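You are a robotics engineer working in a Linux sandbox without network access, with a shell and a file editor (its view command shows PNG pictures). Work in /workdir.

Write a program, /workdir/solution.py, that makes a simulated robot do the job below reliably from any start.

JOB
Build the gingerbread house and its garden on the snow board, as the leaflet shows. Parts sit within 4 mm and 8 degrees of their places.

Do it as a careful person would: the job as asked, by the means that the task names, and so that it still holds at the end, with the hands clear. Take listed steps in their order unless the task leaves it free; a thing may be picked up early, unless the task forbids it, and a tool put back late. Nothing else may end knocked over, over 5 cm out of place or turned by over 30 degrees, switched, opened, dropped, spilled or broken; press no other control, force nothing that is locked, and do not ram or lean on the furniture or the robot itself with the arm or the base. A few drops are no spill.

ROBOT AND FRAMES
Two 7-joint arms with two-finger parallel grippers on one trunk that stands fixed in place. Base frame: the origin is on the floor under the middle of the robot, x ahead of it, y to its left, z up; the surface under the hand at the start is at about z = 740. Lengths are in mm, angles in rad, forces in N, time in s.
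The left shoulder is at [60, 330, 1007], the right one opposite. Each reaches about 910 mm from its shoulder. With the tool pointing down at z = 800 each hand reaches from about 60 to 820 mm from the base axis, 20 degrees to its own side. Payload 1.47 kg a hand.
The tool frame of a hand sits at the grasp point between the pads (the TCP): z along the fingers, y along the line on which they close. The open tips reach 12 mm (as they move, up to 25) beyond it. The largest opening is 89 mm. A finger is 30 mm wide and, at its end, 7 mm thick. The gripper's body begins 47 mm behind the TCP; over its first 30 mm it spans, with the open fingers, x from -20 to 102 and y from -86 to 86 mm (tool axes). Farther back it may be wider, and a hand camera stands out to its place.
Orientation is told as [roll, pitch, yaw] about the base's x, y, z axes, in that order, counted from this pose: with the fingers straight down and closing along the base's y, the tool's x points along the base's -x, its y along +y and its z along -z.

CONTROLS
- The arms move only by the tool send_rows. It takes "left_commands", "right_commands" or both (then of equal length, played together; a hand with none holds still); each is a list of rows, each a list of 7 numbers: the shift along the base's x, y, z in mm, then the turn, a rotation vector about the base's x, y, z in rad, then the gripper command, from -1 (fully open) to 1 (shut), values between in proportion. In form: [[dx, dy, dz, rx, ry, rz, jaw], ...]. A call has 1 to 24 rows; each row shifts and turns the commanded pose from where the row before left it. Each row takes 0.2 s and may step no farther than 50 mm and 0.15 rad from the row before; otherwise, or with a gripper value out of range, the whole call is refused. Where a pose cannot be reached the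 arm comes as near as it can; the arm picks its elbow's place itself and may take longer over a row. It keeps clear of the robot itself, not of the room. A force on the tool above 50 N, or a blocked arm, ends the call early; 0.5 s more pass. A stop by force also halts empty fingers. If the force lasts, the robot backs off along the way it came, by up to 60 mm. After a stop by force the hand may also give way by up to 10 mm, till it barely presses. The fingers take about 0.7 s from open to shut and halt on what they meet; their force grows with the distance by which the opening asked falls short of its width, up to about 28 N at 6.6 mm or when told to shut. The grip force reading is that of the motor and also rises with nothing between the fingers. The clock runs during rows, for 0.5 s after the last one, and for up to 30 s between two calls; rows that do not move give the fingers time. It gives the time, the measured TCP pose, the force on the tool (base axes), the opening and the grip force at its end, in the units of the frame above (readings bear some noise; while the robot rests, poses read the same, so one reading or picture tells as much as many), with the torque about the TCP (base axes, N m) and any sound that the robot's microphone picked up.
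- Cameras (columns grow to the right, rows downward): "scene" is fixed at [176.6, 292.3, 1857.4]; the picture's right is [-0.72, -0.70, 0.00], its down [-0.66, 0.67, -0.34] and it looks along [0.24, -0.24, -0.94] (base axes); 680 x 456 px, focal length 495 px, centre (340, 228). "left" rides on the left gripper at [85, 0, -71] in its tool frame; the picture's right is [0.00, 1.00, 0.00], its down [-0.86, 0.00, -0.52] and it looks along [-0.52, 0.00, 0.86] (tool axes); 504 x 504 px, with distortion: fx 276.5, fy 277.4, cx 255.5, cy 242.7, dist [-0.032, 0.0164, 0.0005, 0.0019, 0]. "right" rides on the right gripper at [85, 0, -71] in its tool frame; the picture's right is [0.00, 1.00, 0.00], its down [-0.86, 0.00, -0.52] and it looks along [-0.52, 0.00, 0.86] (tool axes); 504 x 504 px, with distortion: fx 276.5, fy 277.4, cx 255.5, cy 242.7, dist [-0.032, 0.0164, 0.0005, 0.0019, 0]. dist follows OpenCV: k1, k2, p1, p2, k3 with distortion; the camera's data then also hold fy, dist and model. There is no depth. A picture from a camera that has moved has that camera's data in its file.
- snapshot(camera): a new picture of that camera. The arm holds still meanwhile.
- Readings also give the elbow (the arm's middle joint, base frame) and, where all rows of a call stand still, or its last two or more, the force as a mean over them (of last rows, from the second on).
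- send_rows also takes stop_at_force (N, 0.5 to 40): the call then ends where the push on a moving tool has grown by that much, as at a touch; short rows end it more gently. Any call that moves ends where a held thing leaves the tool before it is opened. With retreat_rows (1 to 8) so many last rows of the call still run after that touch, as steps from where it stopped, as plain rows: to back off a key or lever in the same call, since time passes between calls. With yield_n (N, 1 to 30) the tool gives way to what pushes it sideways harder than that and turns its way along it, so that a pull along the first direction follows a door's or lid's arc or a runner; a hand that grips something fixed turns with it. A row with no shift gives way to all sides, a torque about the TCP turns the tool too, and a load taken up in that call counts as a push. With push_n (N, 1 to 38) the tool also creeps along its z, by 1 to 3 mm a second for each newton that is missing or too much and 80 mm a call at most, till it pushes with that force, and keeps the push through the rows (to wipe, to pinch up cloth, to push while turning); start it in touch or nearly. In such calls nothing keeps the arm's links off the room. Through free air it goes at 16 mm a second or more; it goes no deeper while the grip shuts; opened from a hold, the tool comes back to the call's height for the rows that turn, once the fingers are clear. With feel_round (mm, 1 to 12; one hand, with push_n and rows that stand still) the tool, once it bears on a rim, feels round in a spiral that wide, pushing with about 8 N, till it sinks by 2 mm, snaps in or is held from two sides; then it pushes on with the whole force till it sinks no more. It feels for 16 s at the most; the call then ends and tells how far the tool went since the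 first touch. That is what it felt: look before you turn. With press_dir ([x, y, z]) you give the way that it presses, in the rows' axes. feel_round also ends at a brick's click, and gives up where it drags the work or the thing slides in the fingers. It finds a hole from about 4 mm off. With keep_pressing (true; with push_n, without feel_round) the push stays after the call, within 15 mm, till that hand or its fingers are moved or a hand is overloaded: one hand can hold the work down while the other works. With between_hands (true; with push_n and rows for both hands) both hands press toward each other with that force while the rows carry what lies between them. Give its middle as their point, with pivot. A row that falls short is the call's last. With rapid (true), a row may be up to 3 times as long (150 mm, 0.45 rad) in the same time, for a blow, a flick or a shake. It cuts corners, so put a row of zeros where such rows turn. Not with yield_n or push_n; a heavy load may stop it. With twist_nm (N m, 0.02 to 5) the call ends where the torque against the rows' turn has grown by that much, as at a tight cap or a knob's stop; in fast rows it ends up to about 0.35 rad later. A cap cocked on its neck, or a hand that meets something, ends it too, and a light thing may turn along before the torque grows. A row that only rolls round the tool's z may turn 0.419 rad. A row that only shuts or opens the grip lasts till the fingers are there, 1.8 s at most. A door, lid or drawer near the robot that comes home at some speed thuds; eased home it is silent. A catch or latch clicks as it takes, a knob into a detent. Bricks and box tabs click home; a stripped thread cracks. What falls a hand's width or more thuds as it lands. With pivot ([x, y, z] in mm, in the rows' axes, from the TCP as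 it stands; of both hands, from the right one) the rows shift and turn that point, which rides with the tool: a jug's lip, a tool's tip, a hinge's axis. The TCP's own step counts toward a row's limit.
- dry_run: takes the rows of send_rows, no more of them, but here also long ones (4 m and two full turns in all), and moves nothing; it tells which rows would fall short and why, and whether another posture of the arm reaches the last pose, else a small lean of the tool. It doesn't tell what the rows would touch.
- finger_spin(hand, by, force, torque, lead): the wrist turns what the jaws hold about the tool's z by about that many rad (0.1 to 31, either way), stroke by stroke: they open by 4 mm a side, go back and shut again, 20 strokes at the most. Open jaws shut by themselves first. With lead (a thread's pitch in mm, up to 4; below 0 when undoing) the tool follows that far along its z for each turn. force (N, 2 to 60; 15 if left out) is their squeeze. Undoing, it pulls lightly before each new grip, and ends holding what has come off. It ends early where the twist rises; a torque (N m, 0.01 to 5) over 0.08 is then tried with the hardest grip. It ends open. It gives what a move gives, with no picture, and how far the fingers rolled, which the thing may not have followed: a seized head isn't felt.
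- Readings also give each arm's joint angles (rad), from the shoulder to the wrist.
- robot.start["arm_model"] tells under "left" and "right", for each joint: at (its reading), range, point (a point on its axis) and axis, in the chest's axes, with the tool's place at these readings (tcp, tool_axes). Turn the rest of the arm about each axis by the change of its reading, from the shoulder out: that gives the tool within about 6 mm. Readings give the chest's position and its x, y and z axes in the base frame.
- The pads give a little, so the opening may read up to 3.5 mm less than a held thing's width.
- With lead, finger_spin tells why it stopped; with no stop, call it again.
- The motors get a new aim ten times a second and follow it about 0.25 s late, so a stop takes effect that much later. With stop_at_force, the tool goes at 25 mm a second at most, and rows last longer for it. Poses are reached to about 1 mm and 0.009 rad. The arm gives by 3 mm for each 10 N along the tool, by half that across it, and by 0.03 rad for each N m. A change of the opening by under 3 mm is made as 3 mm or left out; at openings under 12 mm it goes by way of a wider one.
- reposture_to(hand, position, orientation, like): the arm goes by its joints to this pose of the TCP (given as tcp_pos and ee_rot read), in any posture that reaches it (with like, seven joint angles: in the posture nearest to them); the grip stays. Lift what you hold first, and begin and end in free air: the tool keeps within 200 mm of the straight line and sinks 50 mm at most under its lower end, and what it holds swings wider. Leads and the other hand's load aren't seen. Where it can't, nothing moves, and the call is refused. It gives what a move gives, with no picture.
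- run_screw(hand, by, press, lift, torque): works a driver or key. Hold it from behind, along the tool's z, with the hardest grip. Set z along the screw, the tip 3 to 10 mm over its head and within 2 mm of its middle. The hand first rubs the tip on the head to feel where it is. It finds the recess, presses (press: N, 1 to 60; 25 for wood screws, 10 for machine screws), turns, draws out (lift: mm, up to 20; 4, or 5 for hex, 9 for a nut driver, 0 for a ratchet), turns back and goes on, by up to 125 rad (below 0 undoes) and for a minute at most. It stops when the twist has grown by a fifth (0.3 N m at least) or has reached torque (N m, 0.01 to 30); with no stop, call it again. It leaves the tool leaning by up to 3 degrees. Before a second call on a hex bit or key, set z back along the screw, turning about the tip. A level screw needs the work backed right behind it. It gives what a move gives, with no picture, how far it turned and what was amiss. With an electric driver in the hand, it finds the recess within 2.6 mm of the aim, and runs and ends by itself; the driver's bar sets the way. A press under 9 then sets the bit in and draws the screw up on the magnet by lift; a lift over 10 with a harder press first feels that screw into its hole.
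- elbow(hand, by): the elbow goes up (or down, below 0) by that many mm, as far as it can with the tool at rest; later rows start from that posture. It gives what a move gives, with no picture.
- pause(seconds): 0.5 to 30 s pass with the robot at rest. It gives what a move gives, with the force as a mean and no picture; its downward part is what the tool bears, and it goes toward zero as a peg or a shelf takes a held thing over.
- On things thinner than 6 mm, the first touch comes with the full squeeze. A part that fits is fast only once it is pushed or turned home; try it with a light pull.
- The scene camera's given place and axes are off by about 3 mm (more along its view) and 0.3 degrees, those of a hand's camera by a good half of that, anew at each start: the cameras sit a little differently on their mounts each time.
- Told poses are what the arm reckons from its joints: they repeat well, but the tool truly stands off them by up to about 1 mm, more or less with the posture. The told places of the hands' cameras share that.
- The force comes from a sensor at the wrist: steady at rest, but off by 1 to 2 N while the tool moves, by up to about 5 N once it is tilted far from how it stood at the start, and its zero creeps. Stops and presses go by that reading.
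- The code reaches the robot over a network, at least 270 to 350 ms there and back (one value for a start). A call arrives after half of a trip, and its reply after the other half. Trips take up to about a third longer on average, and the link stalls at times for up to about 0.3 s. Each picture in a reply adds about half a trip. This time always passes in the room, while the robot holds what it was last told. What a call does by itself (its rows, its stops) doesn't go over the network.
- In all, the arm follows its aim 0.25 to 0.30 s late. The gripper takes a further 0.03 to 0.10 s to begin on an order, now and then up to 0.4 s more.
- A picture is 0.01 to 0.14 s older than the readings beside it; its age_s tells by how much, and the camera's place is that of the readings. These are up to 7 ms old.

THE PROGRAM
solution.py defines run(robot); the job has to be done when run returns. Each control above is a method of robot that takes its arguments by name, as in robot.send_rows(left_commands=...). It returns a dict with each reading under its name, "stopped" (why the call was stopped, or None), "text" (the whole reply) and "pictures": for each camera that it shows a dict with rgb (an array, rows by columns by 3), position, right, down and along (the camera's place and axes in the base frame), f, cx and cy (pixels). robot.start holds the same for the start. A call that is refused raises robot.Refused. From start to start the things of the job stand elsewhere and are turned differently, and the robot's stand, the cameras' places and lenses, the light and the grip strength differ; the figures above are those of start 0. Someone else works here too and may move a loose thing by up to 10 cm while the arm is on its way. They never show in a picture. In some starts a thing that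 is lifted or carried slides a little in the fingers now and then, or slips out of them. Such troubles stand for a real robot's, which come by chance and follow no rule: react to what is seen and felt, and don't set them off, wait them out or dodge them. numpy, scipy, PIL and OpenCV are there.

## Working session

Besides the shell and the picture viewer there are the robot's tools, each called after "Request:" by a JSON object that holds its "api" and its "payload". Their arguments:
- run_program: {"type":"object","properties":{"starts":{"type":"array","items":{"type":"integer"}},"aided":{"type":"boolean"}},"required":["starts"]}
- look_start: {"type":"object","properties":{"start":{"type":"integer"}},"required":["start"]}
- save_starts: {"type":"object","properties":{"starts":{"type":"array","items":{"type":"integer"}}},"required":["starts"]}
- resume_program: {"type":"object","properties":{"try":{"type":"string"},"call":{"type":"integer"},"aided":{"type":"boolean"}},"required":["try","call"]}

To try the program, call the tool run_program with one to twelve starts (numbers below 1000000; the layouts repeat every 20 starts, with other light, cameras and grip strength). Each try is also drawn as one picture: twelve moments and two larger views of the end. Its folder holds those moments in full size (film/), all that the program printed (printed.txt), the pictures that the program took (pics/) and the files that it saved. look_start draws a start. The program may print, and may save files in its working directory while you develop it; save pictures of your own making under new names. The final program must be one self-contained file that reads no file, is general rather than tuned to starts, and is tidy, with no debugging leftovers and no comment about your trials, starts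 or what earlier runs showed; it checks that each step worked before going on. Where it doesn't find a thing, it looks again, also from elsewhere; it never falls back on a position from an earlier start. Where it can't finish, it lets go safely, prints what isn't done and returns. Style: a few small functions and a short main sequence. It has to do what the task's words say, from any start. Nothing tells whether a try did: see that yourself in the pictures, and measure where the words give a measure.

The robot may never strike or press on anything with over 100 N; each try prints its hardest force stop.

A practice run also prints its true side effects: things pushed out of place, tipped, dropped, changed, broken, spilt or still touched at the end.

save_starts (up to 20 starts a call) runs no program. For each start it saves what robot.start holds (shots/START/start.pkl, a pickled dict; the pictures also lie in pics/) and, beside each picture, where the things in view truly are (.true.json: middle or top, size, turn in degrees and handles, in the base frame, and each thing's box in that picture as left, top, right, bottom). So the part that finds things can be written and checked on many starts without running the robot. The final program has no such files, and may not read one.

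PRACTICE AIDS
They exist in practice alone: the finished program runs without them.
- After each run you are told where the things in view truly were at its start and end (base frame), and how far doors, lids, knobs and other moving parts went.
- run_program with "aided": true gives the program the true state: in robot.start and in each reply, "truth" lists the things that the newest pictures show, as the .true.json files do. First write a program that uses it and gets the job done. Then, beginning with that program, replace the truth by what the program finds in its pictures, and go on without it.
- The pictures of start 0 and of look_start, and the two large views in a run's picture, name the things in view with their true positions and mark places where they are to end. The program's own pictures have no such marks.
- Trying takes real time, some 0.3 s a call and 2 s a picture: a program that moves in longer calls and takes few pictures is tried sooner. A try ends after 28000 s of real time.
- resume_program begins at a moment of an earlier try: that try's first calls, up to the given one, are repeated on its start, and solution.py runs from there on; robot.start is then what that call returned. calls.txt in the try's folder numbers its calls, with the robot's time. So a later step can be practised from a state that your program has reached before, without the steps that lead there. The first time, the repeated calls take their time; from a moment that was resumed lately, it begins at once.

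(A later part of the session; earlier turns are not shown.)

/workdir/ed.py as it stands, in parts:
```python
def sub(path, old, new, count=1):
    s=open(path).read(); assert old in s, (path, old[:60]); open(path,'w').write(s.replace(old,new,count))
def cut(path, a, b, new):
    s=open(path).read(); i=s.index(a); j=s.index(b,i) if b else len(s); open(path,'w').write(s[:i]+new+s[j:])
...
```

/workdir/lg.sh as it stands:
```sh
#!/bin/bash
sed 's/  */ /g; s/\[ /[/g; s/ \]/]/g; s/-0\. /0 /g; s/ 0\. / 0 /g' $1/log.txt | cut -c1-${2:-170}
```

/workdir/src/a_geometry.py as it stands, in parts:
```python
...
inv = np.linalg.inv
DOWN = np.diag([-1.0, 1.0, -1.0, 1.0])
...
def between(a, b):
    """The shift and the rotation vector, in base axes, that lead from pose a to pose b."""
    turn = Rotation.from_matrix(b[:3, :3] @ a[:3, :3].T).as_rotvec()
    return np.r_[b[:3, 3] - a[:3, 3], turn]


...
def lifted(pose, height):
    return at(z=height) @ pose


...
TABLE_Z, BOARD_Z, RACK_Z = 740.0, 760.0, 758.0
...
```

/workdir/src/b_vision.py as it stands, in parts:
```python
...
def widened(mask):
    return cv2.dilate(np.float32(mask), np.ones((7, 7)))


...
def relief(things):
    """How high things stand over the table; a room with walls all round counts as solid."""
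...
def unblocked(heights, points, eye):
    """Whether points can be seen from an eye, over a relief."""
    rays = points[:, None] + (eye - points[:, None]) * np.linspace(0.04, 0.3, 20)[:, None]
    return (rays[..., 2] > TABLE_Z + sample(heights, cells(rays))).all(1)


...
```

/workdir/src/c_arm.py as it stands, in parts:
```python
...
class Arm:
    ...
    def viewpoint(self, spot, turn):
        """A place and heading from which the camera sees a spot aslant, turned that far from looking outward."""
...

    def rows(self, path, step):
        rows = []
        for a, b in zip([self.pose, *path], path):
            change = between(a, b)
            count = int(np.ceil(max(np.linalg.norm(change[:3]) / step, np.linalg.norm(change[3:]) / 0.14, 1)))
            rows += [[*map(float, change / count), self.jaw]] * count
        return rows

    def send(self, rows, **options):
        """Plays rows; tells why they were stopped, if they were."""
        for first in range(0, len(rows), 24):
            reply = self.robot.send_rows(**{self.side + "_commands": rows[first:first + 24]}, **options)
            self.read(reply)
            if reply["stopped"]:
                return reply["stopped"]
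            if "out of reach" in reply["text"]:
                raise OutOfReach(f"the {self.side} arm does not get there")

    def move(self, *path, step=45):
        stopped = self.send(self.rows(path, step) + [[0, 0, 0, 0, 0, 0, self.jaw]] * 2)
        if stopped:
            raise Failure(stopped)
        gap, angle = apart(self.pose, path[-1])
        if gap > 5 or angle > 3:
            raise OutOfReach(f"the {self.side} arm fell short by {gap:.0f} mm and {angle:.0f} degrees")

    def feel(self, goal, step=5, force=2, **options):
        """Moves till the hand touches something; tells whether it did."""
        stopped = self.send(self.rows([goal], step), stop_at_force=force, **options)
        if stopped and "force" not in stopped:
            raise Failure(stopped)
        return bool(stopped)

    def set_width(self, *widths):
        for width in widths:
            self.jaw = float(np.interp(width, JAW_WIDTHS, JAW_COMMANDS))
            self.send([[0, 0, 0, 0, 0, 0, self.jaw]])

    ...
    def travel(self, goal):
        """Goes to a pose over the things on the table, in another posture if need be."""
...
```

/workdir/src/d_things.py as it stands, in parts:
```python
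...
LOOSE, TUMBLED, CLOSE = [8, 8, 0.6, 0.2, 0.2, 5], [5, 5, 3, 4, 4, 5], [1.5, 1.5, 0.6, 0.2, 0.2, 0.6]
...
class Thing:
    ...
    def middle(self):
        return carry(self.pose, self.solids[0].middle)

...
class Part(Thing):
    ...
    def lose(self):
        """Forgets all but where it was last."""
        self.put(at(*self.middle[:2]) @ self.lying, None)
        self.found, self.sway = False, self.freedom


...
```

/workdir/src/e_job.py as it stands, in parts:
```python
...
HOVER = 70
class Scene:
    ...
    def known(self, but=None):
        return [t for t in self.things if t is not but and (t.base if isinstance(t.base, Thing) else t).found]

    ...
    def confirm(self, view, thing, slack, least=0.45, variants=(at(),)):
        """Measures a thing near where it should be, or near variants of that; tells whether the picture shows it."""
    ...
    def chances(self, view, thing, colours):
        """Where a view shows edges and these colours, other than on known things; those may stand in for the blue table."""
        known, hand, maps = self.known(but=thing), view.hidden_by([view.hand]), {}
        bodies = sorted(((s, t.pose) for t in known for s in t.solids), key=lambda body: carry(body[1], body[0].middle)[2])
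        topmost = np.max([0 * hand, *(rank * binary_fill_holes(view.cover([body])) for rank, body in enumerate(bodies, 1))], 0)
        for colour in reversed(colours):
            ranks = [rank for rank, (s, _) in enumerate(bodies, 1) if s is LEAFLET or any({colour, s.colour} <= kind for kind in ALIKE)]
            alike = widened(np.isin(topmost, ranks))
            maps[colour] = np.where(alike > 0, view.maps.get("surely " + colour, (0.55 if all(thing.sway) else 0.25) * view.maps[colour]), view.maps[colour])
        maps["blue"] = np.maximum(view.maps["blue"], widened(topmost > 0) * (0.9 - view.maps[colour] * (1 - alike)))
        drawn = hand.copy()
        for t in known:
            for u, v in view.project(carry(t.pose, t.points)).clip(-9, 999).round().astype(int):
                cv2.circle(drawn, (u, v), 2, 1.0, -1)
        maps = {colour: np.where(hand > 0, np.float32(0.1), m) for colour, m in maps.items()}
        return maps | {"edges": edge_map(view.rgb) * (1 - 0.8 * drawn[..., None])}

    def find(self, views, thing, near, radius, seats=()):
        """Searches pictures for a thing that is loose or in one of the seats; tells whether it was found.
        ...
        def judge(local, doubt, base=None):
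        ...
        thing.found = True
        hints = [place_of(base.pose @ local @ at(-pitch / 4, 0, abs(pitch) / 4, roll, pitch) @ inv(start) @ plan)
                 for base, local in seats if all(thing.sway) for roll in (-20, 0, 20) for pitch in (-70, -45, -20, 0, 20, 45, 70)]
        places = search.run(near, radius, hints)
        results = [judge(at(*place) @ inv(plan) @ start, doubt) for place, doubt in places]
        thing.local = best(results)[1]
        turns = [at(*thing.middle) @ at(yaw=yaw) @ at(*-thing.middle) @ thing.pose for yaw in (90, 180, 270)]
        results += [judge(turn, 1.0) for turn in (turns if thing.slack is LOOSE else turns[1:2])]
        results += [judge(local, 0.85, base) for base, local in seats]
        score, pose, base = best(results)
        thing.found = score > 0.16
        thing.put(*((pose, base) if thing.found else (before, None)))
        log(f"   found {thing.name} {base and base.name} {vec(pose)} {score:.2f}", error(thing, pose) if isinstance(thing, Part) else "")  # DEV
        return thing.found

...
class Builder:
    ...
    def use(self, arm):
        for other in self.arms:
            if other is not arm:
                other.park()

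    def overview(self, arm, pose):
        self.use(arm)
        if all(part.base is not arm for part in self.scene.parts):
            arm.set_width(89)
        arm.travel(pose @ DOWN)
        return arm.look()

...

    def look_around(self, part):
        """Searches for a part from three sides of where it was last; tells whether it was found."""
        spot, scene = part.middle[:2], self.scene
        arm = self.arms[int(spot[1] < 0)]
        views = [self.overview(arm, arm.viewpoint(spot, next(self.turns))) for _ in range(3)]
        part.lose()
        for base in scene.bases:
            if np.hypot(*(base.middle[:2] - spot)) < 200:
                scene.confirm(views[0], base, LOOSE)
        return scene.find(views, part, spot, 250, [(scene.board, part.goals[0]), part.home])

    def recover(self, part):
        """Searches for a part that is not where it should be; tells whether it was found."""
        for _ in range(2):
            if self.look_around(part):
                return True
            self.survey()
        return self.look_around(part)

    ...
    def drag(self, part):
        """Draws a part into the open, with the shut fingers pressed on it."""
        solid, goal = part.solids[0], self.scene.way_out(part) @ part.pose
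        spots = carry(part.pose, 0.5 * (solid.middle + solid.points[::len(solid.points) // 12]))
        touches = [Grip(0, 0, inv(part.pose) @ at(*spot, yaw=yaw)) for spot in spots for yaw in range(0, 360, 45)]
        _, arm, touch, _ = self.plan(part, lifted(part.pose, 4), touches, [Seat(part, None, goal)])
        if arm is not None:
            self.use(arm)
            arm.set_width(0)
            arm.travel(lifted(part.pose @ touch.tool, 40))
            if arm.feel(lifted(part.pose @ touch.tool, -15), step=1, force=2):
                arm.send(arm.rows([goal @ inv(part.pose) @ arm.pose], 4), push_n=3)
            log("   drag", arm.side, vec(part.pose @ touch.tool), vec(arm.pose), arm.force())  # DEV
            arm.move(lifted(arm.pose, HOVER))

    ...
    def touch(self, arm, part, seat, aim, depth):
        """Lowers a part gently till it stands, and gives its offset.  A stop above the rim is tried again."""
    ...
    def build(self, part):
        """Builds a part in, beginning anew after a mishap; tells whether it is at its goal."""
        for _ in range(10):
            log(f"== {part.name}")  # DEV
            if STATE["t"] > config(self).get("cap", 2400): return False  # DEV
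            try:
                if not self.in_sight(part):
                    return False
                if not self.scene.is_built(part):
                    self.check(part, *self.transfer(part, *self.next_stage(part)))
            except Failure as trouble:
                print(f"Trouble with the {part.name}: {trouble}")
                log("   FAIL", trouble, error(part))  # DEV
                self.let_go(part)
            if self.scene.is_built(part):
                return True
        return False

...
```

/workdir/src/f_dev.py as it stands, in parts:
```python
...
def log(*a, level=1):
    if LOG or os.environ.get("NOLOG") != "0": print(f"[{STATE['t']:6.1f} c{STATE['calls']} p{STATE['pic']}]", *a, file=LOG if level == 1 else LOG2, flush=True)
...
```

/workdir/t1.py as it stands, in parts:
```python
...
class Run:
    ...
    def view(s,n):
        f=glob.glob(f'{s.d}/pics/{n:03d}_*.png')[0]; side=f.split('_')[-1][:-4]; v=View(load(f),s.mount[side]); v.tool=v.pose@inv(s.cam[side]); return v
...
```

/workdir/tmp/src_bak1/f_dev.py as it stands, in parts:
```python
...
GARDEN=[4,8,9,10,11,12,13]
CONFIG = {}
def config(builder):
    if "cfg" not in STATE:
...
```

```bash
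cd /workdir; sed -n 255,284p src/e_job.py; cat src/d_things.py
```

```text
    def in_sight(self, part):
        """Searches for the board and a part, unless their places are known; tells whether they now are."""
        if not self.scene.board.found:
            self.survey()
        return self.scene.board.found and ((part.base or part).found or self.recover(part))

    def cost(self, arm, part, grip, *poses, opening=8, way=lifted):
        """How awkward it is to have a part in this grip at these poses, to open further there, and to come from above."""
        tools = [pose @ grip.tool for pose in poses]
        if tools[0][2, 2] > -0.45:
            return np.inf
        strain = arm.posture(tools[0])[1] + arm.posture(lifted(tools[-1], HOVER))[1]
        gap = min(self.scene.clearance(tool, grip.width + opening, way, part) for tool in tools) if strain < np.inf else 0
        return strain + np.exp(-gap / 3) if gap > 1 else np.inf

    def plan(self, part, source, grips, seats):
        """The cost, arm, grip and seat that suit both ends of a part's way best."""
        options = [(np.inf, None, None, None)]
        for arm in self.arms:
            for grip in grips:
                taking = self.cost(arm, part, grip, source, opening=14, way=withdrawn) + grip.drawback
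                if taking < min(option[0] for option in options):
                    options += [(taking + self.cost(arm, part, grip, *seat.poses()), arm, grip, seat) for seat in seats]
        return min(options, key=lambda option: option[0])

    def locate(self, arm, thing):
        """Measures a loose thing from where the hand is, searching for it if need be; gives the view if it stayed."""
        expected, view, scene = thing.pose, arm.look(), self.scene
        if isinstance(thing, Part):
            seen = scene.confirm(view, thing, thing.slack, 0.35 if all(thing.sway) else 0.45 if any(thing.sway) else 0.65)


# ---------------------------------------------------------------- the things of the job

# How far a thing may be from its known pose: mm along and degrees about three axes.
LOOSE, TUMBLED, CLOSE = [8, 8, 0.6, 0.2, 0.2, 5], [5, 5, 3, 4, 4, 5], [1.5, 1.5, 0.6, 0.2, 0.2, 0.6]
IN_SLOT, ON_BOARD, IN_HAND = [1, 0.7, 0.5, 1.5, 0.5, 0.5], [2, 2, 3, 3, 3, 3], [3, 0.1, 3, 1, 6, 2]
ROUGH = [3, 3, 1, 0.5, 0.5, 1]


# Where a plate can be held by its rim: first a span for the pads' corners, then some for their whole width.
SPANS = {GABLE: [(73, at(z=92)), (73, at(z=102))],
         WALL: [(60, at(x, z=30, pitch=90)) for x in (0, 0, -24, 24)],
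         DOOR: [(32, at(z=35)), (32, at(z=36)), (32, at(z=20)), (60, at(z=30, pitch=90))],
         LOWER_TREE: [(45, at(z=32)), (45, at(z=36)), (57.6, at(z=16)), (55, at(z=27.5, pitch=90))],
         UPPER_TREE: [(31, at(z=39.5)), (45, at(z=26)), (57.6, at(z=10)), (68, at(z=34, pitch=90))],
         FENCE: [(64, at(z=31)), (64, at(z=20)), (44, at(z=22, pitch=90))]}


class Thing:
    """A thing with its pose relative to its base: the board, a rack, an arm, or None for the table.

    signs holds, by colour, further points of it that help to tell it from other things.
    """

    def __init__(self, name, solids, local, base=None, **signs):
        self.name, self.solids, self.local, self.base, self.signs = name, solids, local, base, signs
        self.found, self.sway = base is not None, (0, 0)
        self.points = np.vstack([solid.points for solid in solids])

    @property
    def pose(self):
        return self.local if self.base is None else self.base.pose @ self.local

    @property
    def middle(self):
        return carry(self.pose, self.solids[0].middle)

    @property
    def slack(self):
        return LOOSE

    def put(self, pose, base):
        self.base, self.local = base, pose if base is None else inv(base.pose) @ pose


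class Part(Thing):
    """A thing to be built in.

    It may stand at any of goals on the board.  Unless that is in a slot or hole of the board, it
    goes in against its own z, by depth, if it is within play.  lying is its pose on the table, and
    freedom tells whether it can come to lie rolled and pitched.  grips can build it in, or at least stand
    it up at one of stands; turning_grips can only put it down anew.
    """

    def __init__(self, name, solids, local, base, goals, lying, grips, turning_grips=(),
                 depth=0, play=(2.5, 2.5), freedom=(1, 1), **signs):
        super().__init__(name, solids, local, base, **signs)
        self.goals, self.lying, self.depth, self.play, self.freedom = goals, lying, depth, play, freedom
        self.grips, self.turning_grips = grips, list(turning_grips)
        self.home, self.stands, self.grip = (base, local), [], None

    @property
    def slack(self):
        return TUMBLED if self.sway[0] and self.pose[2, :3] @ self.lying[2, :3] < 0.999 else LOOSE

    def lose(self):
        """Forgets all but where it was last."""
        self.put(at(*self.middle[:2]) @ self.lying, None)
        self.found, self.sway = False, self.freedom


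class Grip:
    """A way to hold a part: the opening, the force, the fingertips' pose in its frame, and how much less it is liked."""

    def __init__(self, width, force, tips, drawback=0.0):
        self.width, self.force, self.drawback = width, force, drawback
        self.tool = tips @ DOWN @ at(z=-fingertip(width))
        self.opening = max(28, width + 14)


class Seat:
    """A part's goal on a base, and the way into it.  Offsets count from the rim, where the part's tip enters.

    A plate goes into a slot with one corner ahead, a little inside of the slot's end on that side.
    """

    def __init__(self, part, base, goal):
        points = carry(goal, part.points)
        bottom = points[:, 2].min()
        self.base, self.goal, self.in_hole, self.misses = base, goal, base is not None and bottom < -5, []
        self.depth, self.play, self.side, self.lean = part.depth, part.play, 0, at()
        end = goal if part.depth else level(goal, goal[2, 3])
        self.doubt = 2 + 1.5 * np.array(part.play)
        if self.in_hole:
            foot = points[points[:, 2] < bottom + 3]
            (x, y, _), half = (foot.min(0) + foot.max(0)) / 2, np.ptp(foot[:, 0]) / 2
            self.depth = -bottom
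            if half < 5:
                self.play, self.doubt, end = (0.7, 0.7), (3.5, 2.2), level(goal, bottom)
                self.beside = 0, -np.copysign(11, goal[1, 1])
            else:
                self.play, self.doubt, self.beside, self.side = (20, 0.6), (30, 2.8), (0, -8), 1 if x > -1 else -1
                self.lean = at(x=-3.5 * self.side, pitch=self.side * np.degrees(3 / half))
                end = at(x + self.side * half, y, bottom)
        self.tip, self.rim = inv(goal) @ end, end @ at(z=self.depth)

    def next_aim(self):
        """The likeliest offset of the opening, given where it was missed and how surely."""
        spots = np.mgrid[-8:8.1:0.25, -8:8.1:0.25].transpose(1, 2, 0)
        chance = (1 + ((spots / self.doubt) ** 2).sum(2)) ** -3

        def hits(aim):
            return np.exp(-(((spots - aim) / self.play) ** 4).sum(2))

        for *miss, certainty in self.misses:
            chance *= 1 - certainty * hits(miss)
        return spots.reshape(-1, 2)[cv2.filter2D(chance, -1, hits(0), borderType=cv2.BORDER_CONSTANT).argmax()]

    def world(self, pose):
        return pose if self.base is None else self.base.pose @ pose

    def poses(self):
        """Where the hand needs room for this seat.  On the table the fingertips may arrive before the part."""
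        return [self.world(self.goal), self.pose()] if self.base else [lifted(self.goal, 4)]

    def pose(self, x=0.0, y=0.0, z=0.0):
        return self.world(self.rim @ at(x, y, z) @ self.lean @ inv(self.tip))

    def offset(self, pose):
        return (inv(self.world(self.rim)) @ pose @ self.tip)[:3, 3] - self.lean[:3, 3]

    def shifted(self, pose, *shift):
        rim = self.world(self.rim)
        return rim @ at(*shift) @ inv(rim) @ pose


def face_grips(height):
    return [Grip(6, 18, at(z=height, pitch=lean, yaw=yaw), abs(lean) / 100)
            for yaw in (0, 180) for lean in (0, -20, 20, -32, 32, -45, 45, -60, 60)]


def edge_grips(width, force, out, leans):
    return [Grip(width, force, at(0, side * out * np.sign(lean), 17.5 + 15.7 * np.sin(np.radians(abs(lean))),
                                  pitch=lean, yaw=90 * side), 0.3 * rank)
            for side in (-1, 1) for rank, lean in enumerate(leans)]


def corner_grips(width, force, spot, inset, yaws, leans, drawback=1.5):
    """Grips on a lying part, at a spot of it that lies inset from the pads' lowest corner."""
    return [Grip(width, force, spot @ at(pitch=lean, yaw=yaw) @ at(x=(inset - 15.7) * np.sign(lean), z=-inset),
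                 drawback + abs(lean - leans[0]) / 50 + abs(np.sin(np.radians(yaw)))) for yaw in yaws for lean in leans]


def rim_grips(force, spans, yaws, leans):
    """Grips across a plate that does not stand, from either face; a span is a width and the place of its middle."""
    return [grip for width, spot in spans for face in both_ways(at()) for inset in (2.1, 6)
            for grip in corner_grips(width, force, face @ spot @ at(pitch=-90, yaw=-90), inset, yaws, leans, 2.6 - inset / 10)]


def both_ways(pose):
    return [pose, pose @ at(yaw=180)]


def parts_in_order(wall_rack, garden_rack):
    """The parts as the leaflet lists them; the board's x points right and its y to the back."""
    def racked(name, solid, rack, x, y, goal, grips, depth=0):
        force, (narrow, *wide) = min(16, grips[0].force), SPANS[solid]
        turning = rim_grips(force, [narrow], (0, 180), (35, -35)) + rim_grips(force, wide, (0, 180), [0])
        part = Part(name, [solid], at(x, y, -11), rack, both_ways(goal), at(z=TABLE_Z + 3, roll=90),
                    grips + rim_grips(force, [narrow], [0], (52, 44)), turning + face_grips(28) * (solid is DOOR), depth)
        if solid is WALL:
            part.stands = [at(x, -82, 50, yaw=yaw) @ at(30, pitch=-90) for x in (-85, 85) for yaw in (0, 180)]
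        return part

    def roof(side):
        goal = at(0, 23, 122.5, yaw=90 * side) @ at(roll=45) @ at(y=-47.5)
        grips = [Grip(18, 6.5, at(0, 4.5, 8.5, yaw=yaw), yaw % 180 / 60) for yaw in (0, 90, 180, 270)]
        return Part("roof panel", [ROOF, KNOB], at(z=TABLE_Z), None, [goal], at(z=TABLE_Z), grips,
                    depth=12, play=(1.2, 2.5), pink=KNOB.inside)

    def lollipop(colour, x):
        lying, hold = at(z=TABLE_Z + 11, pitch=78), (22, 17, at(pitch=-78), 6.6)
        part = Part(colour + " lollipop", [ball(colour), STICK], lying, None,
                    [at(x, -80, 32, yaw=yaw) for yaw in range(0, 360, 15)], lying, corner_grips(*hold, [0], (52, 43)),
                    corner_grips(*hold, (0, 25, -25, 180, 155, 205), (0, 20, -20)), freedom=(0, 1), white=STICK.inside)
        part.lose()
        return part

    rolls = [at(roll=roll, yaw=yaw) for roll in (0, 10, -10, 20, -20) for yaw in (0, 180)]
    return [
        *(racked("gable", GABLE, wall_rack, 0, y, at(0, row, -12), face_grips(98)) for y, row in ((57, 68), (19, -22))),
        *(racked("side wall", WALL, wall_rack, 0, y, at(x, 23, 0, yaw=90), face_grips(34), 73)
          for y, x in ((-19, 43), (-57, -43))),
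        racked("door", DOOR, garden_rack, -55, -20, at(0, -35, -12), edge_grips(32, 20, 8.5, (-25, -32, 40))),
        roof(-1), roof(1),
        Part("candy stick", [CANE], at(z=758), None, [at(0, 23, 131, yaw=90) @ turn for turn in rolls], at(z=TABLE_Z + 6),
             [Grip(12, 11, turn @ at(z=-3.5), abs(turn[2, 1])) for turn in rolls], freedom=(0, 1), rosy=CANE.inside),
        *(racked("lower tree", LOWER_TREE, garden_rack, 50, y, at(x, -22, -12), face_grips(26))
          for x, y in ((-113, -60), (113, -20))),
        *(racked("upper tree", UPPER_TREE, garden_rack, 50, y, at(x, -22, 1, yaw=90), face_grips(46), 42)
          for x, y in ((-113, 20), (113, 60))),
        *(racked("fence", FENCE, garden_rack, -55, y, at(x, -82, -12), edge_grips(64, 13, 0, (0, -8, -15, 35)))
          for x, y in ((-85, 20), (85, 60))),
        lollipop("red", -27), lollipop("yellow", 27)]
```

```bash
cd /workdir; cat src/b_vision.py; cat src/f_dev.py; cat ed.py make.py
```

```text
# ---------------------------------------------------------------- pictures

HUES = {"blue": (-0.14, 0.09), "neutral": (0.02, -0.01), "ginger": (0.44, -0.42), "wood": (0.19, -0.44),
        "green": (-0.45, -0.65), "red": (0.87, -0.09), "yellow": (0.07, -0.88), "pink": (0.28, 0.07)}


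def ramp(value, low, high):
    return np.clip((value - low) / (high - low), 0, 1)


def colour_maps(rgb):
    """For each material, how much each pixel looks like it (0 to 1)."""
    smooth = cv2.GaussianBlur(rgb, (0, 0), 0.7) + 6
    red, blue = (np.log(smooth[..., i] / smooth[..., 1]) for i in (0, 2))
    gaps = np.array([np.hypot(red - r, blue - b) for r, b in HUES.values()])
    odds = np.exp((gaps.min(0) - gaps) / 0.035)
    value, pale = smooth.max(2), smooth.min(2)
    maps = dict(zip(HUES, odds / odds.sum(0) * ramp(value, 25, 45)))
    maps["white"] = maps["neutral"] * ramp(value, 85, 125)
    maps["black"] = ramp(value, 85, 50) * ramp(np.abs(red - blue), 0.35, 0.2)
    maps["snow"] = maps["white"] * ramp(pale / cv2.dilate(pale, np.ones((11, 11))), 0.65, 0.87)
    maps["not gold"] = 1 - maps["yellow"]
    maps["striped"] = maps["white"] + maps["red"] + maps["pink"]
    maps["chocolate"] = ramp(red, 0.12, 0.22) * ramp(value, 135, 105) * ramp(red + blue, -0.15, 0.0)
    maps["surely chocolate"] = maps["chocolate"] * ramp(blue / np.maximum(red, 0.1), -0.9, -0.6)
    maps["baked"] = maps["ginger"] + maps["wood"]
    maps["rosy"] = maps["red"] + maps["pink"]
    maps["printed"] = maps["baked"] + maps["rosy"]
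    return {name: m.astype(np.float32) for name, m in maps.items()}


def edge_map(rgb):
    """For each pixel a vector as long as an edge there is clear, at twice the angle of its normal."""
    light = np.log(cv2.GaussianBlur(rgb, (0, 0), 0.7) + 12)
    squares = (cv2.Sobel(light, -1, 1, 0) + 1j * cv2.Sobel(light, -1, 0, 1)) ** 2
    strength = np.abs(squares).sum(2)
    edges = squares.sum(2) / (np.maximum(strength, 0.7 * cv2.dilate(strength, np.ones((3, 3)))) + 0.5)
    return cv2.GaussianBlur(np.dstack([edges.real, edges.imag]).astype(np.float32), (0, 0), 0.8)


def sample(image, uv):
    """The image's values at pixel places; 0 outside of it."""
    flat = np.asarray(uv, np.float32).reshape(len(uv), -1, 2)
    values = cv2.remap(image, flat[..., 0], flat[..., 1], cv2.INTER_LINEAR)
    return values.reshape(np.shape(uv)[:-1] + image.shape[2:])


def widened(mask):
    return cv2.dilate(np.float32(mask), np.ones((7, 7)))


def before_lens(ring, near=10):
    """The part of a polygon, in camera axes, that lies in front of the camera."""
    ahead = ring[:, 2] > near
    if ahead.all():
        return ring
    steps = np.roll(ring, -1, 0) - ring
    cuts = ring + steps * (near - ring[:, 2:]) / (steps[:, 2:] + 1e-9)
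    return np.stack([ring, cuts], 1)[np.c_[ahead, ahead != np.roll(ahead, -1)]]


class View:
    """A picture without distortion, with its camera's pose and its colour maps."""

    def __init__(self, picture, gains, pose):
        f, self.pose = picture["f"], pose
        self.lens = np.array([[f, 0, picture["cx"]], [0, picture.get("fy", f), picture["cy"]], [0, 0, 1]])
        rgb = (picture["rgb"] * gains).astype(np.float32)
        grid = cv2.initUndistortRectifyMap(self.lens, np.array(picture.get("dist", [0.0] * 5), float), None,
                                           self.lens, rgb.shape[1::-1], cv2.CV_32FC1)
        self.rgb = cv2.remap(rgb, *grid, cv2.INTER_CUBIC, borderMode=cv2.BORDER_REPLICATE).clip(0, 255)
        self.maps = colour_maps(self.rgb)

    def project(self, points):
        seen = carry(inv(self.pose), points) @ self.lens.T
        return seen[..., :2] / np.maximum(seen[..., 2:], 1.0)

    def cover(self, bodies, scale=1):
        """A mask of the pixels that the (solid, pose) pairs fill."""
        mask = np.zeros(np.array(self.rgb.shape[:2]) * scale, np.uint8)
        for solid, pose in bodies:
            to_camera = inv(self.pose) @ pose
            for face in solid.faces:
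                rings = [before_lens(carry(to_camera, ring)) @ self.lens.T for ring in face]
                corners = [((r[:, :2] / r[:, 2:] + 0.5) * scale - 0.5) * 16 for r in rings if len(r)]
                if corners:
                    cv2.fillPoly(mask, [c.round().astype(np.int32) for c in corners], 1, shift=4)
        return mask.astype(np.float32)

    def hidden_by(self, bodies):
        return widened(self.cover(bodies))


def outline(view, solid, pose, hidden, floor=0.0):
    """A view, a solid's colour, its edge points on the visible outline, and their outward normals in the picture."""
    points = carry(pose, solid.points)
    uv = view.project(points)
    along = view.project(points + 0.5 * solid.tangents @ pose[:3, :3].T) - uv
    length = np.linalg.norm(along, axis=1, keepdims=True) + 1e-9
    normals = along[:, ::-1] * [1, -1] / length
    filled = view.cover([(solid, pose)], 3)
    inward = np.subtract(*(sample(filled, (uv + s * normals) * 3 + 1) for s in (-0.9, 0.9)))
    keep = (uv > 8).all(1) & (uv < np.array(view.rgb.shape[1::-1]) - 9).all(1) & (points[:, 2] > floor)
    keep &= (np.abs(inward) > 0.8) & (length[:, 0] > 0.05) & (sample(hidden, uv) == 0)
    return view, solid.colour, points[keep], (normals * np.sign(inward)[:, None])[keep]


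def edge_offsets(view, colour, uv, normals, reach):
    """How far along each normal the colour ends, and whether it clearly does.  Close by, any edge will do."""
    steps = np.arange(-reach - 3, reach + 3.1, 0.5)
    line = uv[:, None] + normals[:, None] * steps[:, None]
    kernel = np.array([[1, 1, 1, 1, 1, 0, 0, 0, -1, -1, -1, -1, -1]], np.float32) / 5
    drop = cv2.filter2D(sample(view.maps[colour], line), -1, kernel)[:, 6:-6]
    if reach <= 3:
        change = cv2.filter2D(np.log(sample(view.rgb, line) + 8), -1, kernel)[:, 6:-6]
        drop = np.maximum(drop, 0.8 * np.tanh(2.5 * np.linalg.norm(change, axis=2)))
    best = np.argmax(drop - 0.25 * np.abs(steps[6:-6]) / max(reach, 6), axis=1)
    offsets, span = steps[6:-6][best], np.arange(-2.5, 2.6, 0.5)
    clear = drop[np.arange(len(uv)), best] > 0.4
    for _ in range(2):
        rgb = sample(view.rgb, uv[:, None] + normals[:, None] * (offsets[:, None] + span)[..., None])
        contrast = rgb[:, 0] - rgb[:, -1]
        share = ((rgb - rgb[:, -1:]) * contrast[:, None]).sum(2) / ((contrast ** 2).sum(1)[:, None] + 1)
        offsets = offsets + np.clip((share[:, 1:-1].sum(1) + 0.5) * 0.5 - 2.5, -1, 1)
    return offsets, clear & (np.linalg.norm(contrast, axis=1) > 10)


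def fit(outlines, frame, slack, reach=10, squash=0.0):
    """The rigid motion that brings outlines onto their pictures' edges, and the share of them that it confirms.

    slack holds how far they may be off along (mm) and about (degrees) the axes of frame,
    and squash by what part they may have given along its y.
    """
    outlines = [o for o in outlines if len(o[2])]
    slack = np.r_[slack[:3], np.radians(slack[3:]), squash, 0.3] + 1e-9
    state = np.zeros(8)  # the shift, the turn, the squash, and how much blur widens the outline

    def pixels(view, points, state):
        return view.project(carry(frame @ from_vector(state[:6]) @ np.diag([1, 1 + state[6], 1, 1]) @ inv(frame), points))

    for span in (reach, reach, max(3, reach // 2), 3, 2):
        rows, offsets = [np.zeros((0, 8))], [[]]
        for view, colour, points, normals in outlines:
            uv = pixels(view, points, state)
            found, clear = edge_offsets(view, colour, uv, normals, span)
            slopes = [((pixels(view, points, state + d) - uv) * normals).sum(1) / 1e-4 for d in np.eye(7, 8) * 1e-4]
            rows.append(np.c_[np.transpose(slopes), np.ones(len(uv))][clear])
            offsets.append(found[clear] - state[7])
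        rows, offsets, step = np.vstack(rows) * slack, np.concatenate(offsets), np.zeros(8)
        for width in np.geomspace(span, max(0.35, span / 8), 8):
            weights = 0.15 / width ** 2 / (1 + ((offsets - rows @ step) / width) ** 2) ** 2
            step = np.linalg.solve(rows.T * weights @ rows + np.eye(8), rows.T * weights @ offsets - state / slack)
        state += step * slack
    fit.state, fit.total, fit.outlines = state, sum(len(o[2]) for o in outlines), [(c, pixels(v, p, state), n) for v, c, p, n in outlines]  # DEV
    confirmed = (np.abs(offsets - rows @ step) < 1).sum()
    return frame @ from_vector(state[:6]) @ inv(frame), confirmed / max(sum(len(o[2]) for o in outlines), 30)


def foot_shift(view, solid, pose, foot, shifts, hidden):
    """Which of the shifts puts a solid's lowest edges where the snow begins, and how clearly they show there.

    A white stick is told from the snow by its shade, a plate from its own shadow by its colour.
    """
    top, channels = (1, [-2, 0, 2.5]) if solid.colour not in ("white", "black") else (15, [0, 0, 1])
    *_, points, normals = outline(view, solid, pose, view.hidden_by([view.hand]))
    heights = carry(inv(foot), points)[:, 2:]
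    points, normals, heights = (values[heights[:, 0] < top] for values in (points, normals, heights))
    sides = (np.abs(normals[:, 0]) > 0.8) & (top > 1)
    if sides.all():
        return np.zeros(3), 0.0
    uv = view.project(points + shifts[:, None] * (1 - heights / 44))
    light = np.log(cv2.GaussianBlur(view.rgb, (0, 0), 0.6) + 8) @ np.float32(channels)
    rise = np.tanh(2 * (sample(light, uv + 1.2 * normals) - sample(light, uv - 1.2 * normals))) * (1 - sample(hidden, uv))
    clarity = rise[:, ~sides].mean(1).clip(0) * (np.abs(rise[:, sides]).sum(1) + 0.01) / (sides.sum() + 0.01)
    spread = (shifts ** 2).sum(1)
    index = np.argmax(clarity / (1 + spread / spread.max()))
    foot_shift.uv = uv[index]  # DEV
    return shifts[index], np.sqrt(clarity[index])


def white_balance(rgb):
    """The gains that make the palest pixels grey."""
    pale = rgb.min(2)
    white = rgb[pale >= np.percentile(pale, 92)].mean(0)
    return white.mean() / white


def told_pose(picture):
    axes = np.array([picture["right"], picture["down"], picture["along"]]).T
    return from_vector(np.r_[picture["position"], Rotation.from_matrix(axes).as_rotvec()])


def camera_mount(view, tool):
    """The camera's pose in tool axes, from where its picture shows the open pads, and the share of them that shows."""
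    hidden = view.hidden_by([(hand_solid(89, first=2), tool)])
    motion, share = fit([outline(view, OPEN_PADS, tool, hidden)], view.pose, [2, 2, 3, 0, 0, 0.2], reach=14)
    return inv(motion @ tool) @ view.pose, share


def placed(places, points):
    """A thing's points at many places, each given as x, y, z, roll, pitch and yaw."""
    turns = Rotation.from_euler("xyz", places[:, 3:], degrees=True).as_matrix()
    return points @ turns.transpose(0, 2, 1) + places[:, None, :3]


def cells(points):
    """Where points lie on the 2 mm grid of a relief."""
    return (points[..., :2] + [0, 700]) / 2


def relief(things):
    """How high things stand over the table; a room with walls all round counts as solid."""
    heights = np.zeros((700, 550), np.float32)
    faces = [carry(t.pose, face[0]) for t in things for s in t.solids for face in s.faces]
    for face in sorted(faces, key=lambda face: face[:, 2].mean()):
        cv2.fillPoly(heights, [cells(face).round().astype(np.int32)], face[:, 2].mean() - TABLE_Z)
    return np.where(binary_fill_holes(heights > 60) & (heights < 60), np.float32(70), heights)


def unblocked(heights, points, eye):
    """Whether points can be seen from an eye, over a relief."""
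    rays = points[:, None] + (eye - points[:, None]) * np.linspace(0.04, 0.3, 20)[:, None]
    return (rays[..., 2] > TABLE_Z + sample(heights, cells(rays))).all(1)


def table_in(views):
    """Which cells of a relief lie between places where the views show the blue table."""
    y, x = np.mgrid[-700:700:2, 0:1100:2]
    blue = np.max([sample(view.maps["blue"], view.project(np.dstack([x, y, 0 * x + TABLE_Z]))) for view in views], 0)
    seen = np.argwhere(cv2.erode(blue, np.ones((11, 11))) > 0.5)[:, ::-1]
    return cv2.fillConvexPoly(np.zeros(x.shape, np.uint8), cv2.convexHull(np.int32(seen)), 1) > 0 if len(seen) else False


class Search:
    """Seeks a thing by its colours and edges, among places at which its plan can be.

    marks holds points of the plan by colour, and maps, for each view, where those colours and the edges are.
    The plan's origin is at a fixed height, or else the body's edges rest on a relief, tilted as sway allows.
    """

    def __init__(self, views, maps, marks, height, body, relief, sway):
        self.views, self.maps, self.marks, self.random = views, maps, marks, np.random.default_rng(0)
        self.height, self.body, self.relief, self.sway = height, body, relief, np.array(sway)

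    def likeness(self, places):
        """How well each view shows the marks at each place."""
        points = {colour: placed(places, marks) for colour, marks in self.marks.items()}
        return np.array([np.prod([sample(maps[c], view.project(p)).mean(1) + 0.02 for c, p in points.items()], 0)
                         for view, maps in zip(self.views, self.maps)]) ** (1 / len(points))

    def sharpness(self, places):
        """How well each view shows, at each place, those edges of a tumbled plate that face it."""
        if not self.sway.all():
            return np.ones((1, 1))
        points, tangents, caps = self.body
        starts, ends, scores = placed(places, points), placed(places, points + tangents), []
        turns = Rotation.from_euler("xyz", places[:, 3:], degrees=True).inv()
        for view, maps in zip(self.views, self.maps):
            uv, eyes = view.project(starts), turns.apply(view.pose[:3, 3] - places[:, :3])
            facing = np.maximum(eyes @ caps.T, eyes @ np.cross(tangents, caps).T) >= 0
            along = ((view.project(ends) - uv) @ [1, 1j]) ** 2 * facing
            scores.append(-(sample(maps["edges"], uv) @ [1, -1j] * along).real.sum(1) / np.abs(along).sum(1))
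        return (0.4 + 2 * np.array(scores)).clip(0)

    def lowness(self, places):
        """Lets places down onto the relief; tells how low they have come."""
        if self.sway.any():
            points = placed(places, self.body[0])
            places[:, 2] += (TABLE_Z + sample(self.relief, cells(points)) - points[..., 2]).max(1)
        return self.height - places[:, 2]

    def pooled(self, places, scores):
        """One score for each place, mostly from the views that show it; it counts less if few do."""
        shown = [unblocked(self.relief, places[:, :3], view.pose[:3, 3]) &
                 (np.abs(view.project(places[:, :3]) - view.lens[:2, 2]).max(1) < 235) for view in self.views]
        weights = np.where(shown, 1, 0.1)
        return 0.3 * (scores * weights).max(0) + 0.7 * (scores * weights).sum(0) / weights.sum(0).clip(0.6 * len(shown))

    def merit(self, places):
        return self.pooled(places, self.likeness(places) * self.sharpness(places))

    def resting_merit(self, places):
        return np.exp(self.lowness(places) / 500) * self.merit(places)

    def guesses(self, view, chance, points, count=9000):
        """Places that put one of the points on a pixel of its colour; a third of them stand on edge."""
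        rows, columns = np.nonzero(chance >= min(0.45, chance.max()))
        weights = np.float64(chance[rows, columns]) ** 4 + 1e-9
        pixels = self.random.choice(np.c_[columns, rows, np.ones(len(rows))], count, p=weights / weights.sum())
        rays = pixels @ inv(view.lens).T @ view.pose[:3, :3].T
        places, upset = np.zeros((count, 6)), self.random.random((count, 1)) ** 2
        angles = self.random.uniform(-1, 1, (count, 3)) * np.c_[upset * [1, 1], np.ones(count)]
        angles[::3, :2] = np.c_[self.random.choice([-1, 1], count), self.random.uniform(-1.5, 1.5, count).round()][::3]
        places[:, 2], places[:, 3:] = self.height, angles * [*(90 * self.sway), 180]
        points = self.random.choice(points, (count, 1))
        for _ in range(3):
            marks = placed(places, points)[:, 0]
            spots = view.pose[:3, 3] + rays * ((marks[:, 2] - view.pose[2, 3]) / np.minimum(rays[:, 2], -0.01))[:, None]
            places[:, :2] += (spots - marks)[:, :2]
            self.lowness(places)
        return places

    def climb(self, places, merit, steps, scales):
        """Improves places by ever smaller random steps; gives them with the best first."""
        for scale in scales:
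            trials = places[:, None] + self.random.normal(0, scale, (len(places), 10, 6)) * steps * (np.arange(10) > 0)[:, None]
            trials[..., 4] = trials[..., 4].clip(-90, 90)
            scores = merit(trials.reshape(-1, 6)).reshape(-1, 10)
            places = trials[np.arange(len(places)), scores.argmax(1)]
        return places[np.argsort(-scores.max(1))]

    def distinct(self, places, count, gap):
        """The first few places that differ by a gap from those before them."""
        points, chosen = placed(places, self.body[0, ::10]), [0]
        for index in range(len(places)):
            if len(chosen) < count and np.linalg.norm(points[chosen] - points[index], axis=2).mean(1).min() > gap:
                chosen.append(index)
        return places[chosen]

    def run(self, near, radius, hints):
        """A few different likely places within a radius or near hints, and how doubtful they are for not having settled."""
        places = [self.guesses(view, maps[colour], points) for view, maps in zip(self.views, self.maps)
                  for colour, points in self.marks.items() if colour != "blue"]
        places = np.vstack([[*near, self.height, 0, 0, 0], *(p[np.hypot(*(p[:, :2] - near).T) < radius][:3000] for p in places)])
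        size, merit = np.ptp(self.marks["blue"], axis=0).max() / 7, self.merit if self.sway.all() else self.resting_merit
        steps = np.array([size, size, size * self.sway.any() / 2, *(15 * self.sway), 17])
        places = self.climb(places[np.argsort(-self.resting_merit(places))[:500]], self.resting_merit, steps, [1, 0.8, 0.6, 0.5, 0.4])
        turned = [place_of(at(*place) @ at(yaw=yaw)) * [1, 1, 1, *self.sway, 1]
                  for place in self.distinct(places, 10, size) for yaw in range(45, 360, 45)]
        places = self.climb(np.vstack([self.distinct(places, 120, size / 2), turned, *hints]), merit, steps, np.geomspace(0.7, 0.15, 12))
        places = self.climb(self.distinct(places, 30, size / 3), merit, steps, np.geomspace(0.3, 0.03, 16))
        likely = self.distinct(places, 5, size)
        if not self.sway.any():
            return [(place, 1.0) for place in likely]
        scales = np.geomspace(1, 0.03, 16)
        settled = self.climb(likely, self.lowness, [0, 0, 0, *(8 * self.sway), 0], scales)
        return [*((place, 1.0) for place in self.climb(settled, self.resting_merit, [size, size, 0, 0, 0, 10], scales)),
                *((place, 1.2) for place in likely)]


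# DEV-BEGIN
import os, pickle, warnings
warnings.simplefilter("ignore")
np.set_printoptions(precision=2, suppress=True, linewidth=200)
STATE = {"t": 0.0, "pic": 0, "calls": 0, "truth": {}, "records": []}
LOG = open("log.txt", "w") if os.environ.get("NOLOG") is None else None
LOG2 = open("log2.txt", "w") if LOG else None
def log(*a, level=1):
    if LOG or os.environ.get("NOLOG") != "0": print(f"[{STATE['t']:6.1f} c{STATE['calls']} p{STATE['pic']}]", *a, file=LOG if level == 1 else LOG2, flush=True)
def vec(p):
    return np.r_[p[:3, 3], Rotation.from_matrix(p[:3, :3]).as_euler("xyz", degrees=True)].round(1)
class Logged:
    def __init__(s, robot): s.robot, s.start, s.Refused = robot, robot.start, robot.Refused
    def __getattr__(s, name):
        def call(**kw):
            STATE["calls"] += 1
            if name == "send_rows" and STATE.get("drop") is not None:
                key = [k for k in kw if k.endswith("commands")][0]; rows = kw[key]; n = min(STATE["drop"], len(rows) - 1); STATE["drop"] = None
                wide = float(np.interp(STATE["dropw"] + 12, JAW_WIDTHS, JAW_COMMANDS))
                getattr(s.robot, name)(**{key: rows[:n - 1] + [[*r[:6], wide] for r in rows[n - 1:n + 2]]})
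                r = s.robot.send_rows(**{key: [[0, 0, 0, 0, 0, 0, rows[0][6]]] * 3}); r["stopped"] = f"test drop in row {n} of {len(rows)}"
            else: r = getattr(s.robot, name)(**kw)
            STATE["t"] = r.get("t", STATE["t"])
            if name == "snapshot":
                STATE["pic"] += 1
                if r.get("truth"): STATE["truth"] = r["truth"]
            if r["stopped"] and "as much as was asked" not in r["stopped"]: log("   STOP", name, r["stopped"])
            extra = [l for l in r["text"].split("\n") if l and not l.startswith(("t:", "left_", "right_", "chest", "stopped", "every row", "left joints allow", "right joints allow"))]
            if extra and name not in ("snapshot", "dry_run"): log("   TEXT", [e[:200] for e in extra])
            return r
        return call
def truth(robot): return [(t["name"], t["centre"], t["yaw"], t["tilt"]) for t in STATE["truth"]]
def dots(view):
    out = [np.zeros((0, 3), np.float32)]
    for colour, uv, n in fit.outlines:
        o, c = edge_offsets(view, colour, uv, n, 2)
        out.append(np.c_[uv, c & (np.abs(o) < 1)].astype(np.float32))
    return np.vstack(out)
BOARDS = {0: (415.0, 99.0), 1: (426.0, -66.0), 2: (407.0, 52.0), 3: (506.0, -10.0), 4: (467.0, 92.0), 5: (483.0, 38.0), 6: (510.0, -63.0), 7: (431.0, 6.0), 8: (449.0, 100.0), 9: (525.0, -2.0), 10: (453.0, 2.0), 11: (377.0, 68.0), 12: (424.0, 61.0), 13: (471.0, 8.0), 14: (516.0, 88.0), 15: (479.0, 57.0), 16: (385.0, 15.0), 17: (464.0, 63.0), 18: (555.0, 96.0), 19: (396.0, 40.0)}
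GARDEN=[4,8,9,10,11,12,13]
H = list(range(8))
CONFIG = {0: dict(only=H[:4], drop2=[0, 1, 2, 3]), 1: dict(only=H[:4], drop2=[1, 2, 3]), 2: dict(only=H[:5], drop2=[0, 3, 4]),
          3: dict(only=H, drop2=[4, 5, 6, 7]), 4: dict(only=H, drop2=[2, 5, 6, 7]), 5: dict(only=H, drop2=[1, 4, 6, 7]), 6: dict(only=H, drop2=[3, 4, 5, 7]),
          7: dict(drop2=[8, 10, 12, 14]), 8: dict(drop2=[9, 11, 13, 15]), 9: dict(drop2=[8, 11, 13, 14]), 10: dict(drop2=[9, 10, 12, 15]), 11: dict(drop2=[10, 11, 14, 15])}
def config(builder):
    if "cfg" not in STATE:
        b = builder.scene.board.pose[:2, 3]; key = min(BOARDS, key=lambda k: np.hypot(*(b - BOARDS[k])))
        STATE["cfg"], STATE["parts"] = CONFIG.get(key, {}), builder.scene.parts; STATE["rng"] = np.random.default_rng(int(b[0] * 1000)); log("layout", key, STATE["cfg"])
    return STATE["cfg"]
def wanted(builder, index): return index in config(builder).get("only", range(16))
def give_up(builder, part):
    log("GIVE UP", part.name)
    if not part.found: builder.scene.things.remove(part)
    return bool(config(builder))
def test_drag(part):
    index = STATE["parts"].index(part)
    if index in STATE["cfg"].get("drag", []) and part.base is None and any(part.sway):
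        STATE["cfg"]["drag"].remove(index); return True
def arm_drop(part, key="drop", rows=(3, 4, 4, 5, 5, 6, 7)):
    index = STATE["parts"].index(part)
    if index in STATE["cfg"].get(key, []):
        STATE["cfg"][key].remove(index); STATE["drop"] = int(STATE["rng"].choice(rows)); STATE["dropw"] = part.grip.width
def dump_find(scene, views, thing, near, radius):
    if not LOG: return
    STATE.setdefault("finds", []).append(dict(index=scene.things.index(thing), near=near, radius=radius, truth=STATE["truth"],
        things=[(t.name, t.pose, scene.things.index(t.base) if isinstance(t.base, Thing) else None, t.found, t.sway) for t in scene.things],
        views=[(v.pic, v.gains, v.pose, v.width, v.hand[1]) for v in views]))
    pickle.dump(STATE["finds"], open("finds.pkl", "wb"))
def record(view, thing, pose, uv=None):
    STATE["records"].append(dict(pic=STATE["pic"], name=thing.name, prior=thing.pose, pose=pose, view=view.pose, tool=view.hand[1], dots=dots(view) if uv is None else np.c_[uv, np.ones(len(uv))], foot=uv is not None))
    if LOG: pickle.dump(STATE["records"], open("records.pkl", "wb"))
TRUE_NAME = {"gable": "gable wall", "door": "chocolate door panel", "fence": "biscuit fence", "lower tree": "lower tree piece", "upper tree": "upper tree piece"}
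def error(part, pose=None):
    pose = part.pose if pose is None else pose
    name = TRUE_NAME.get(part.name, TRUE_NAME.get(part.name.split()[-1], part.name))
    pts = np.vstack([s.points for s in part.solids]); mid = carry(pose, (pts.min(0) + pts.max(0)) / 2)
    ts = [t for t in STATE["truth"] if t["name"] == name]
    if not ts: return "true: -"
    t = min(ts, key=lambda t: np.linalg.norm(t["centre"] - mid))
    return f"true: {(pose[:3, :3].T @ (t['centre'] - mid)).round(1)} yaw {(t['yaw'] - heading(pose) + 90) % 180 - 90:.0f} tilt {t['tilt']}/{np.degrees(np.arccos(pose[2, 2])):.0f}"
def finish(robot, builder):
    robot.snapshot(camera="scene")
    log("END", truth(robot))
    pickle.dump(STATE["truth"], open("end.pkl", "wb"))
    print(" \n" * 1200)
# DEV-END
def sub(path, old, new, count=1):
    s=open(path).read(); assert old in s, (path, old[:60]); open(path,'w').write(s.replace(old,new,count))
def cut(path, a, b, new):
    s=open(path).read(); i=s.index(a); j=s.index(b,i) if b else len(s); open(path,'w').write(s[:i]+new+s[j:])
A,B,C,D,E,F='src/a_geometry.py','src/b_vision.py','src/c_arm.py','src/d_things.py','src/e_job.py','src/f_dev.py'
import glob,re,sys
s=''.join(open(f).read() for f in sorted(glob.glob('/workdir/src/*.py')))
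if 'final' in sys.argv:
    s=re.sub(r'\n*# DEV-BEGIN.*?# DEV-END\n','\n',s,flags=re.S)
    s=''.join(l for l in s.splitlines(True) if '# DEV' not in l)
open('/workdir/solution.py','w').write(s); compile(s,'solution.py','exec'); print(s.count('\n'),'lines')
```

```bash
cd /workdir; cat > tmp/e1.py <<'EOF'
import sys; sys.path.insert(0,'/workdir')
from ed import *
cut(E,'    def look_around(self, part):','    def recover(self, part):','''    def look_around(self, part):
        """Searches for a part from three sides of where it was last, open ones first; tells whether it was found."""
        spot, scene = part.middle[:2], self.scene
        part.lose()
        arm, heights, aim = self.arms[int(spot[1] < 0)], relief(scene.known()), np.array([[*spot, BOARD_Z + 15]])
        poses = [arm.viewpoint(spot, next(self.turns)) for _ in range(5)]
        poses.sort(key=lambda pose: not unblocked(heights, aim, (pose @ DOWN @ arm.mount)[:3, 3])[0])
        views = [self.overview(arm, pose) for pose in poses[:3]]
        for base in scene.bases:
            if np.hypot(*(base.middle[:2] - spot)) < 200:
                if not any(scene.confirm(view, base, LOOSE) for view in views) and base is scene.board:
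                    scene.find(views, base, base.middle[:2], 150)
        return scene.find(views, part, spot, 250, [(scene.board, part.goals[0]), part.home])

''')
sub(E,'judge(local, 0.85, base)','judge(local, 0.75, base)')
cut(E,'''            self.use(arm)
            arm.set_width(0)''','''            log("   drag"''','''            tool = part.pose @ touch.tool
            self.use(arm)
            arm.set_width(0)
            arm.travel(lifted(tool, HOVER))
            if not arm.feel(lifted(tool, 10), force=3) and arm.feel(lifted(tool, -8), step=1):
                arm.send(arm.rows([goal @ inv(part.pose) @ arm.pose], 4), push_n=3)
''')
sub(E,'for _ in range(10):\n            log(f"== ','for _ in range(20):\n            log(f"== ')
sub(E,'''            alike = widened(np.isin(topmost, ranks))
            maps[colour] = np.where(alike > 0, view.maps.get("surely " + colour, (0.55 if all(thing.sway) else 0.25) * view.maps[colour]), view.maps[colour])
''','''            alike, faint = widened(np.isin(topmost, ranks)), (0.55 if all(thing.sway) else 0.25) * view.maps[colour]
            maps[colour] = np.where(alike > 0, view.maps.get("surely " + colour, faint), view.maps[colour])
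''')
cut(C,'    def rows(self, path, step):','    def send(','''    def rows(self, path, step):
        """Rows along a path; they are short where it leads down among the things."""
        rows = []
        for a, b in zip([self.pose, *path], path):
            change = between(a, b)
            length = min(step, 20) if change[2] < -10 and b[2, 3] < 980 else step
            count = int(np.ceil(max(np.linalg.norm(change[:3]) / length, np.linalg.norm(change[3:]) / 0.14, 1)))
            rows += [[*map(float, change / count), self.jaw]] * count
        return rows

''')
sub(C,'if gap > 5 or angle > 3:','if gap > 8 or angle > 3:')
cut(F,'CONFIG = {0','def config','CONFIG = {}\n')
EOF
python3 tmp/e1.py && python3 make.py; cat t6.py | head -40; cat ev.py; cat sm.sh
```

```text
1585 lines
from dev import *
import dev
quiet=len(sys.argv)<2 or sys.argv[1]=='q'
scores=[]
def lg(*a,level=1):
    if a[0].startswith('   found'): scores.append(a[0].split()[-1])
    if not quiet: print(*a)
dev.log=lg
for n in (map(int,[a for a in sys.argv[1:] if a!='q']) if len(sys.argv)>1 else range(100,110)):
    vs=survey_views(f'runs/012_start{n}'); sc=Scene(); tr=Scene(); true_scene(n,tr); t=time.process_time(); out=[]
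    for th,tt in zip(sc.things,tr.things):
        if not th.found:
            ok=sc.find(vs,th,(520,0),650)
            cands=[q for q in tr.things if q.name==tt.name]
            d=min((apart(th.pose,q.pose) for q in cands))
            out.append(f"{th.name[:4]} {'' if ok else 'MISS '}"+(f"{d[0]:.0f}/{d[1]:.0f}" if th.name not in('leaflet','candy stick') else str(vec(th.pose)[[0,1,5]].round()))+' '+scores[-1])
    print(n,' | '.join(out),f'{time.process_time()-t:.0f}s',flush=True)
# python3 ev.py RUN : true end errors in the true board frame (aided runs)
import pickle,sys,glob,numpy as np,re,os
G=[('gable wall',0,68,815,0),('gable wall',0,-22,815,0),('side wall',43,23,790,90),('side wall',-43,23,790,90),('chocolate door panel',0,-35,778,0),('roof panel',44,23,856.5,90),('roof panel',-44,23,856.5,90),
 ('lower tree piece',-113,-22,775,0),('lower tree piece',113,-22,775,0),('upper tree piece',-113,-22,795,90),('upper tree piece',113,-22,795,90),('biscuit fence',-85,-82,770,0),('biscuit fence',85,-82,770,0),('red lollipop',-27,-80,775.5,None),('yellow lollipop',27,-80,775.5,None)]
for d in sorted(glob.glob(f'runs/{sys.argv[1]}*')):
    if not os.path.exists(d+'/end.pkl'): print(d,'no end'); continue
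    T=pickle.load(open(d+'/end.pkl','rb')); b=[t for t in T if t['name']=='snow board'][0]; a=np.radians(b['yaw']); R=np.array([[np.cos(a),np.sin(a)],[-np.sin(a),np.cos(a)]])
    out=[];bad=0
    for n,x,y,z,yaw in G:
        c=[(np.r_[R@(np.array(t['centre'][:2])-b['centre'][:2])+[0,-2]-[x,y],t['centre'][2]-z],t) for t in T if t['name']==n]
        if not c: out.append(n[:5]+' ?'); continue
        e,t=min(c,key=lambda c:np.linalg.norm(c[0])); tilt=t['tilt']-(45 if 'roof' in n else 0); m=np.linalg.norm(e)
        if m>3 or abs(tilt)>5: out.append(f'{n[:7]}{x:+d} {e.round().astype(int).tolist()} tilt {tilt}'); bad+=m>4.5 or abs(tilt)>8
    L=open(d+'/log.txt').read()
    print(d[5:],'OK ' if not bad else 'BAD',re.findall(r'\[ *([\d.]+) c',L)[-1],'s fails',L.count('FAIL'),'thuds',L.count('thud'),'|','; '.join(out))
# short story of a run: sm.sh runs/X [width] [lines]
./lg.sh $1 ${2:-150} | grep -E "STOP|found|FAIL|plan|GIVE|TEXT|dry" | grep -v "FAIL transfer\|stops so far\|FAIL test" | sed -n '10,$p' | awk '{k=$0; sub(/^\[[^]]*\] /,"",k); if(k!=p) print; p=k}' | sed 's/ goal \[/ →[/; s/send_rows //' | head -${3:-30}
```

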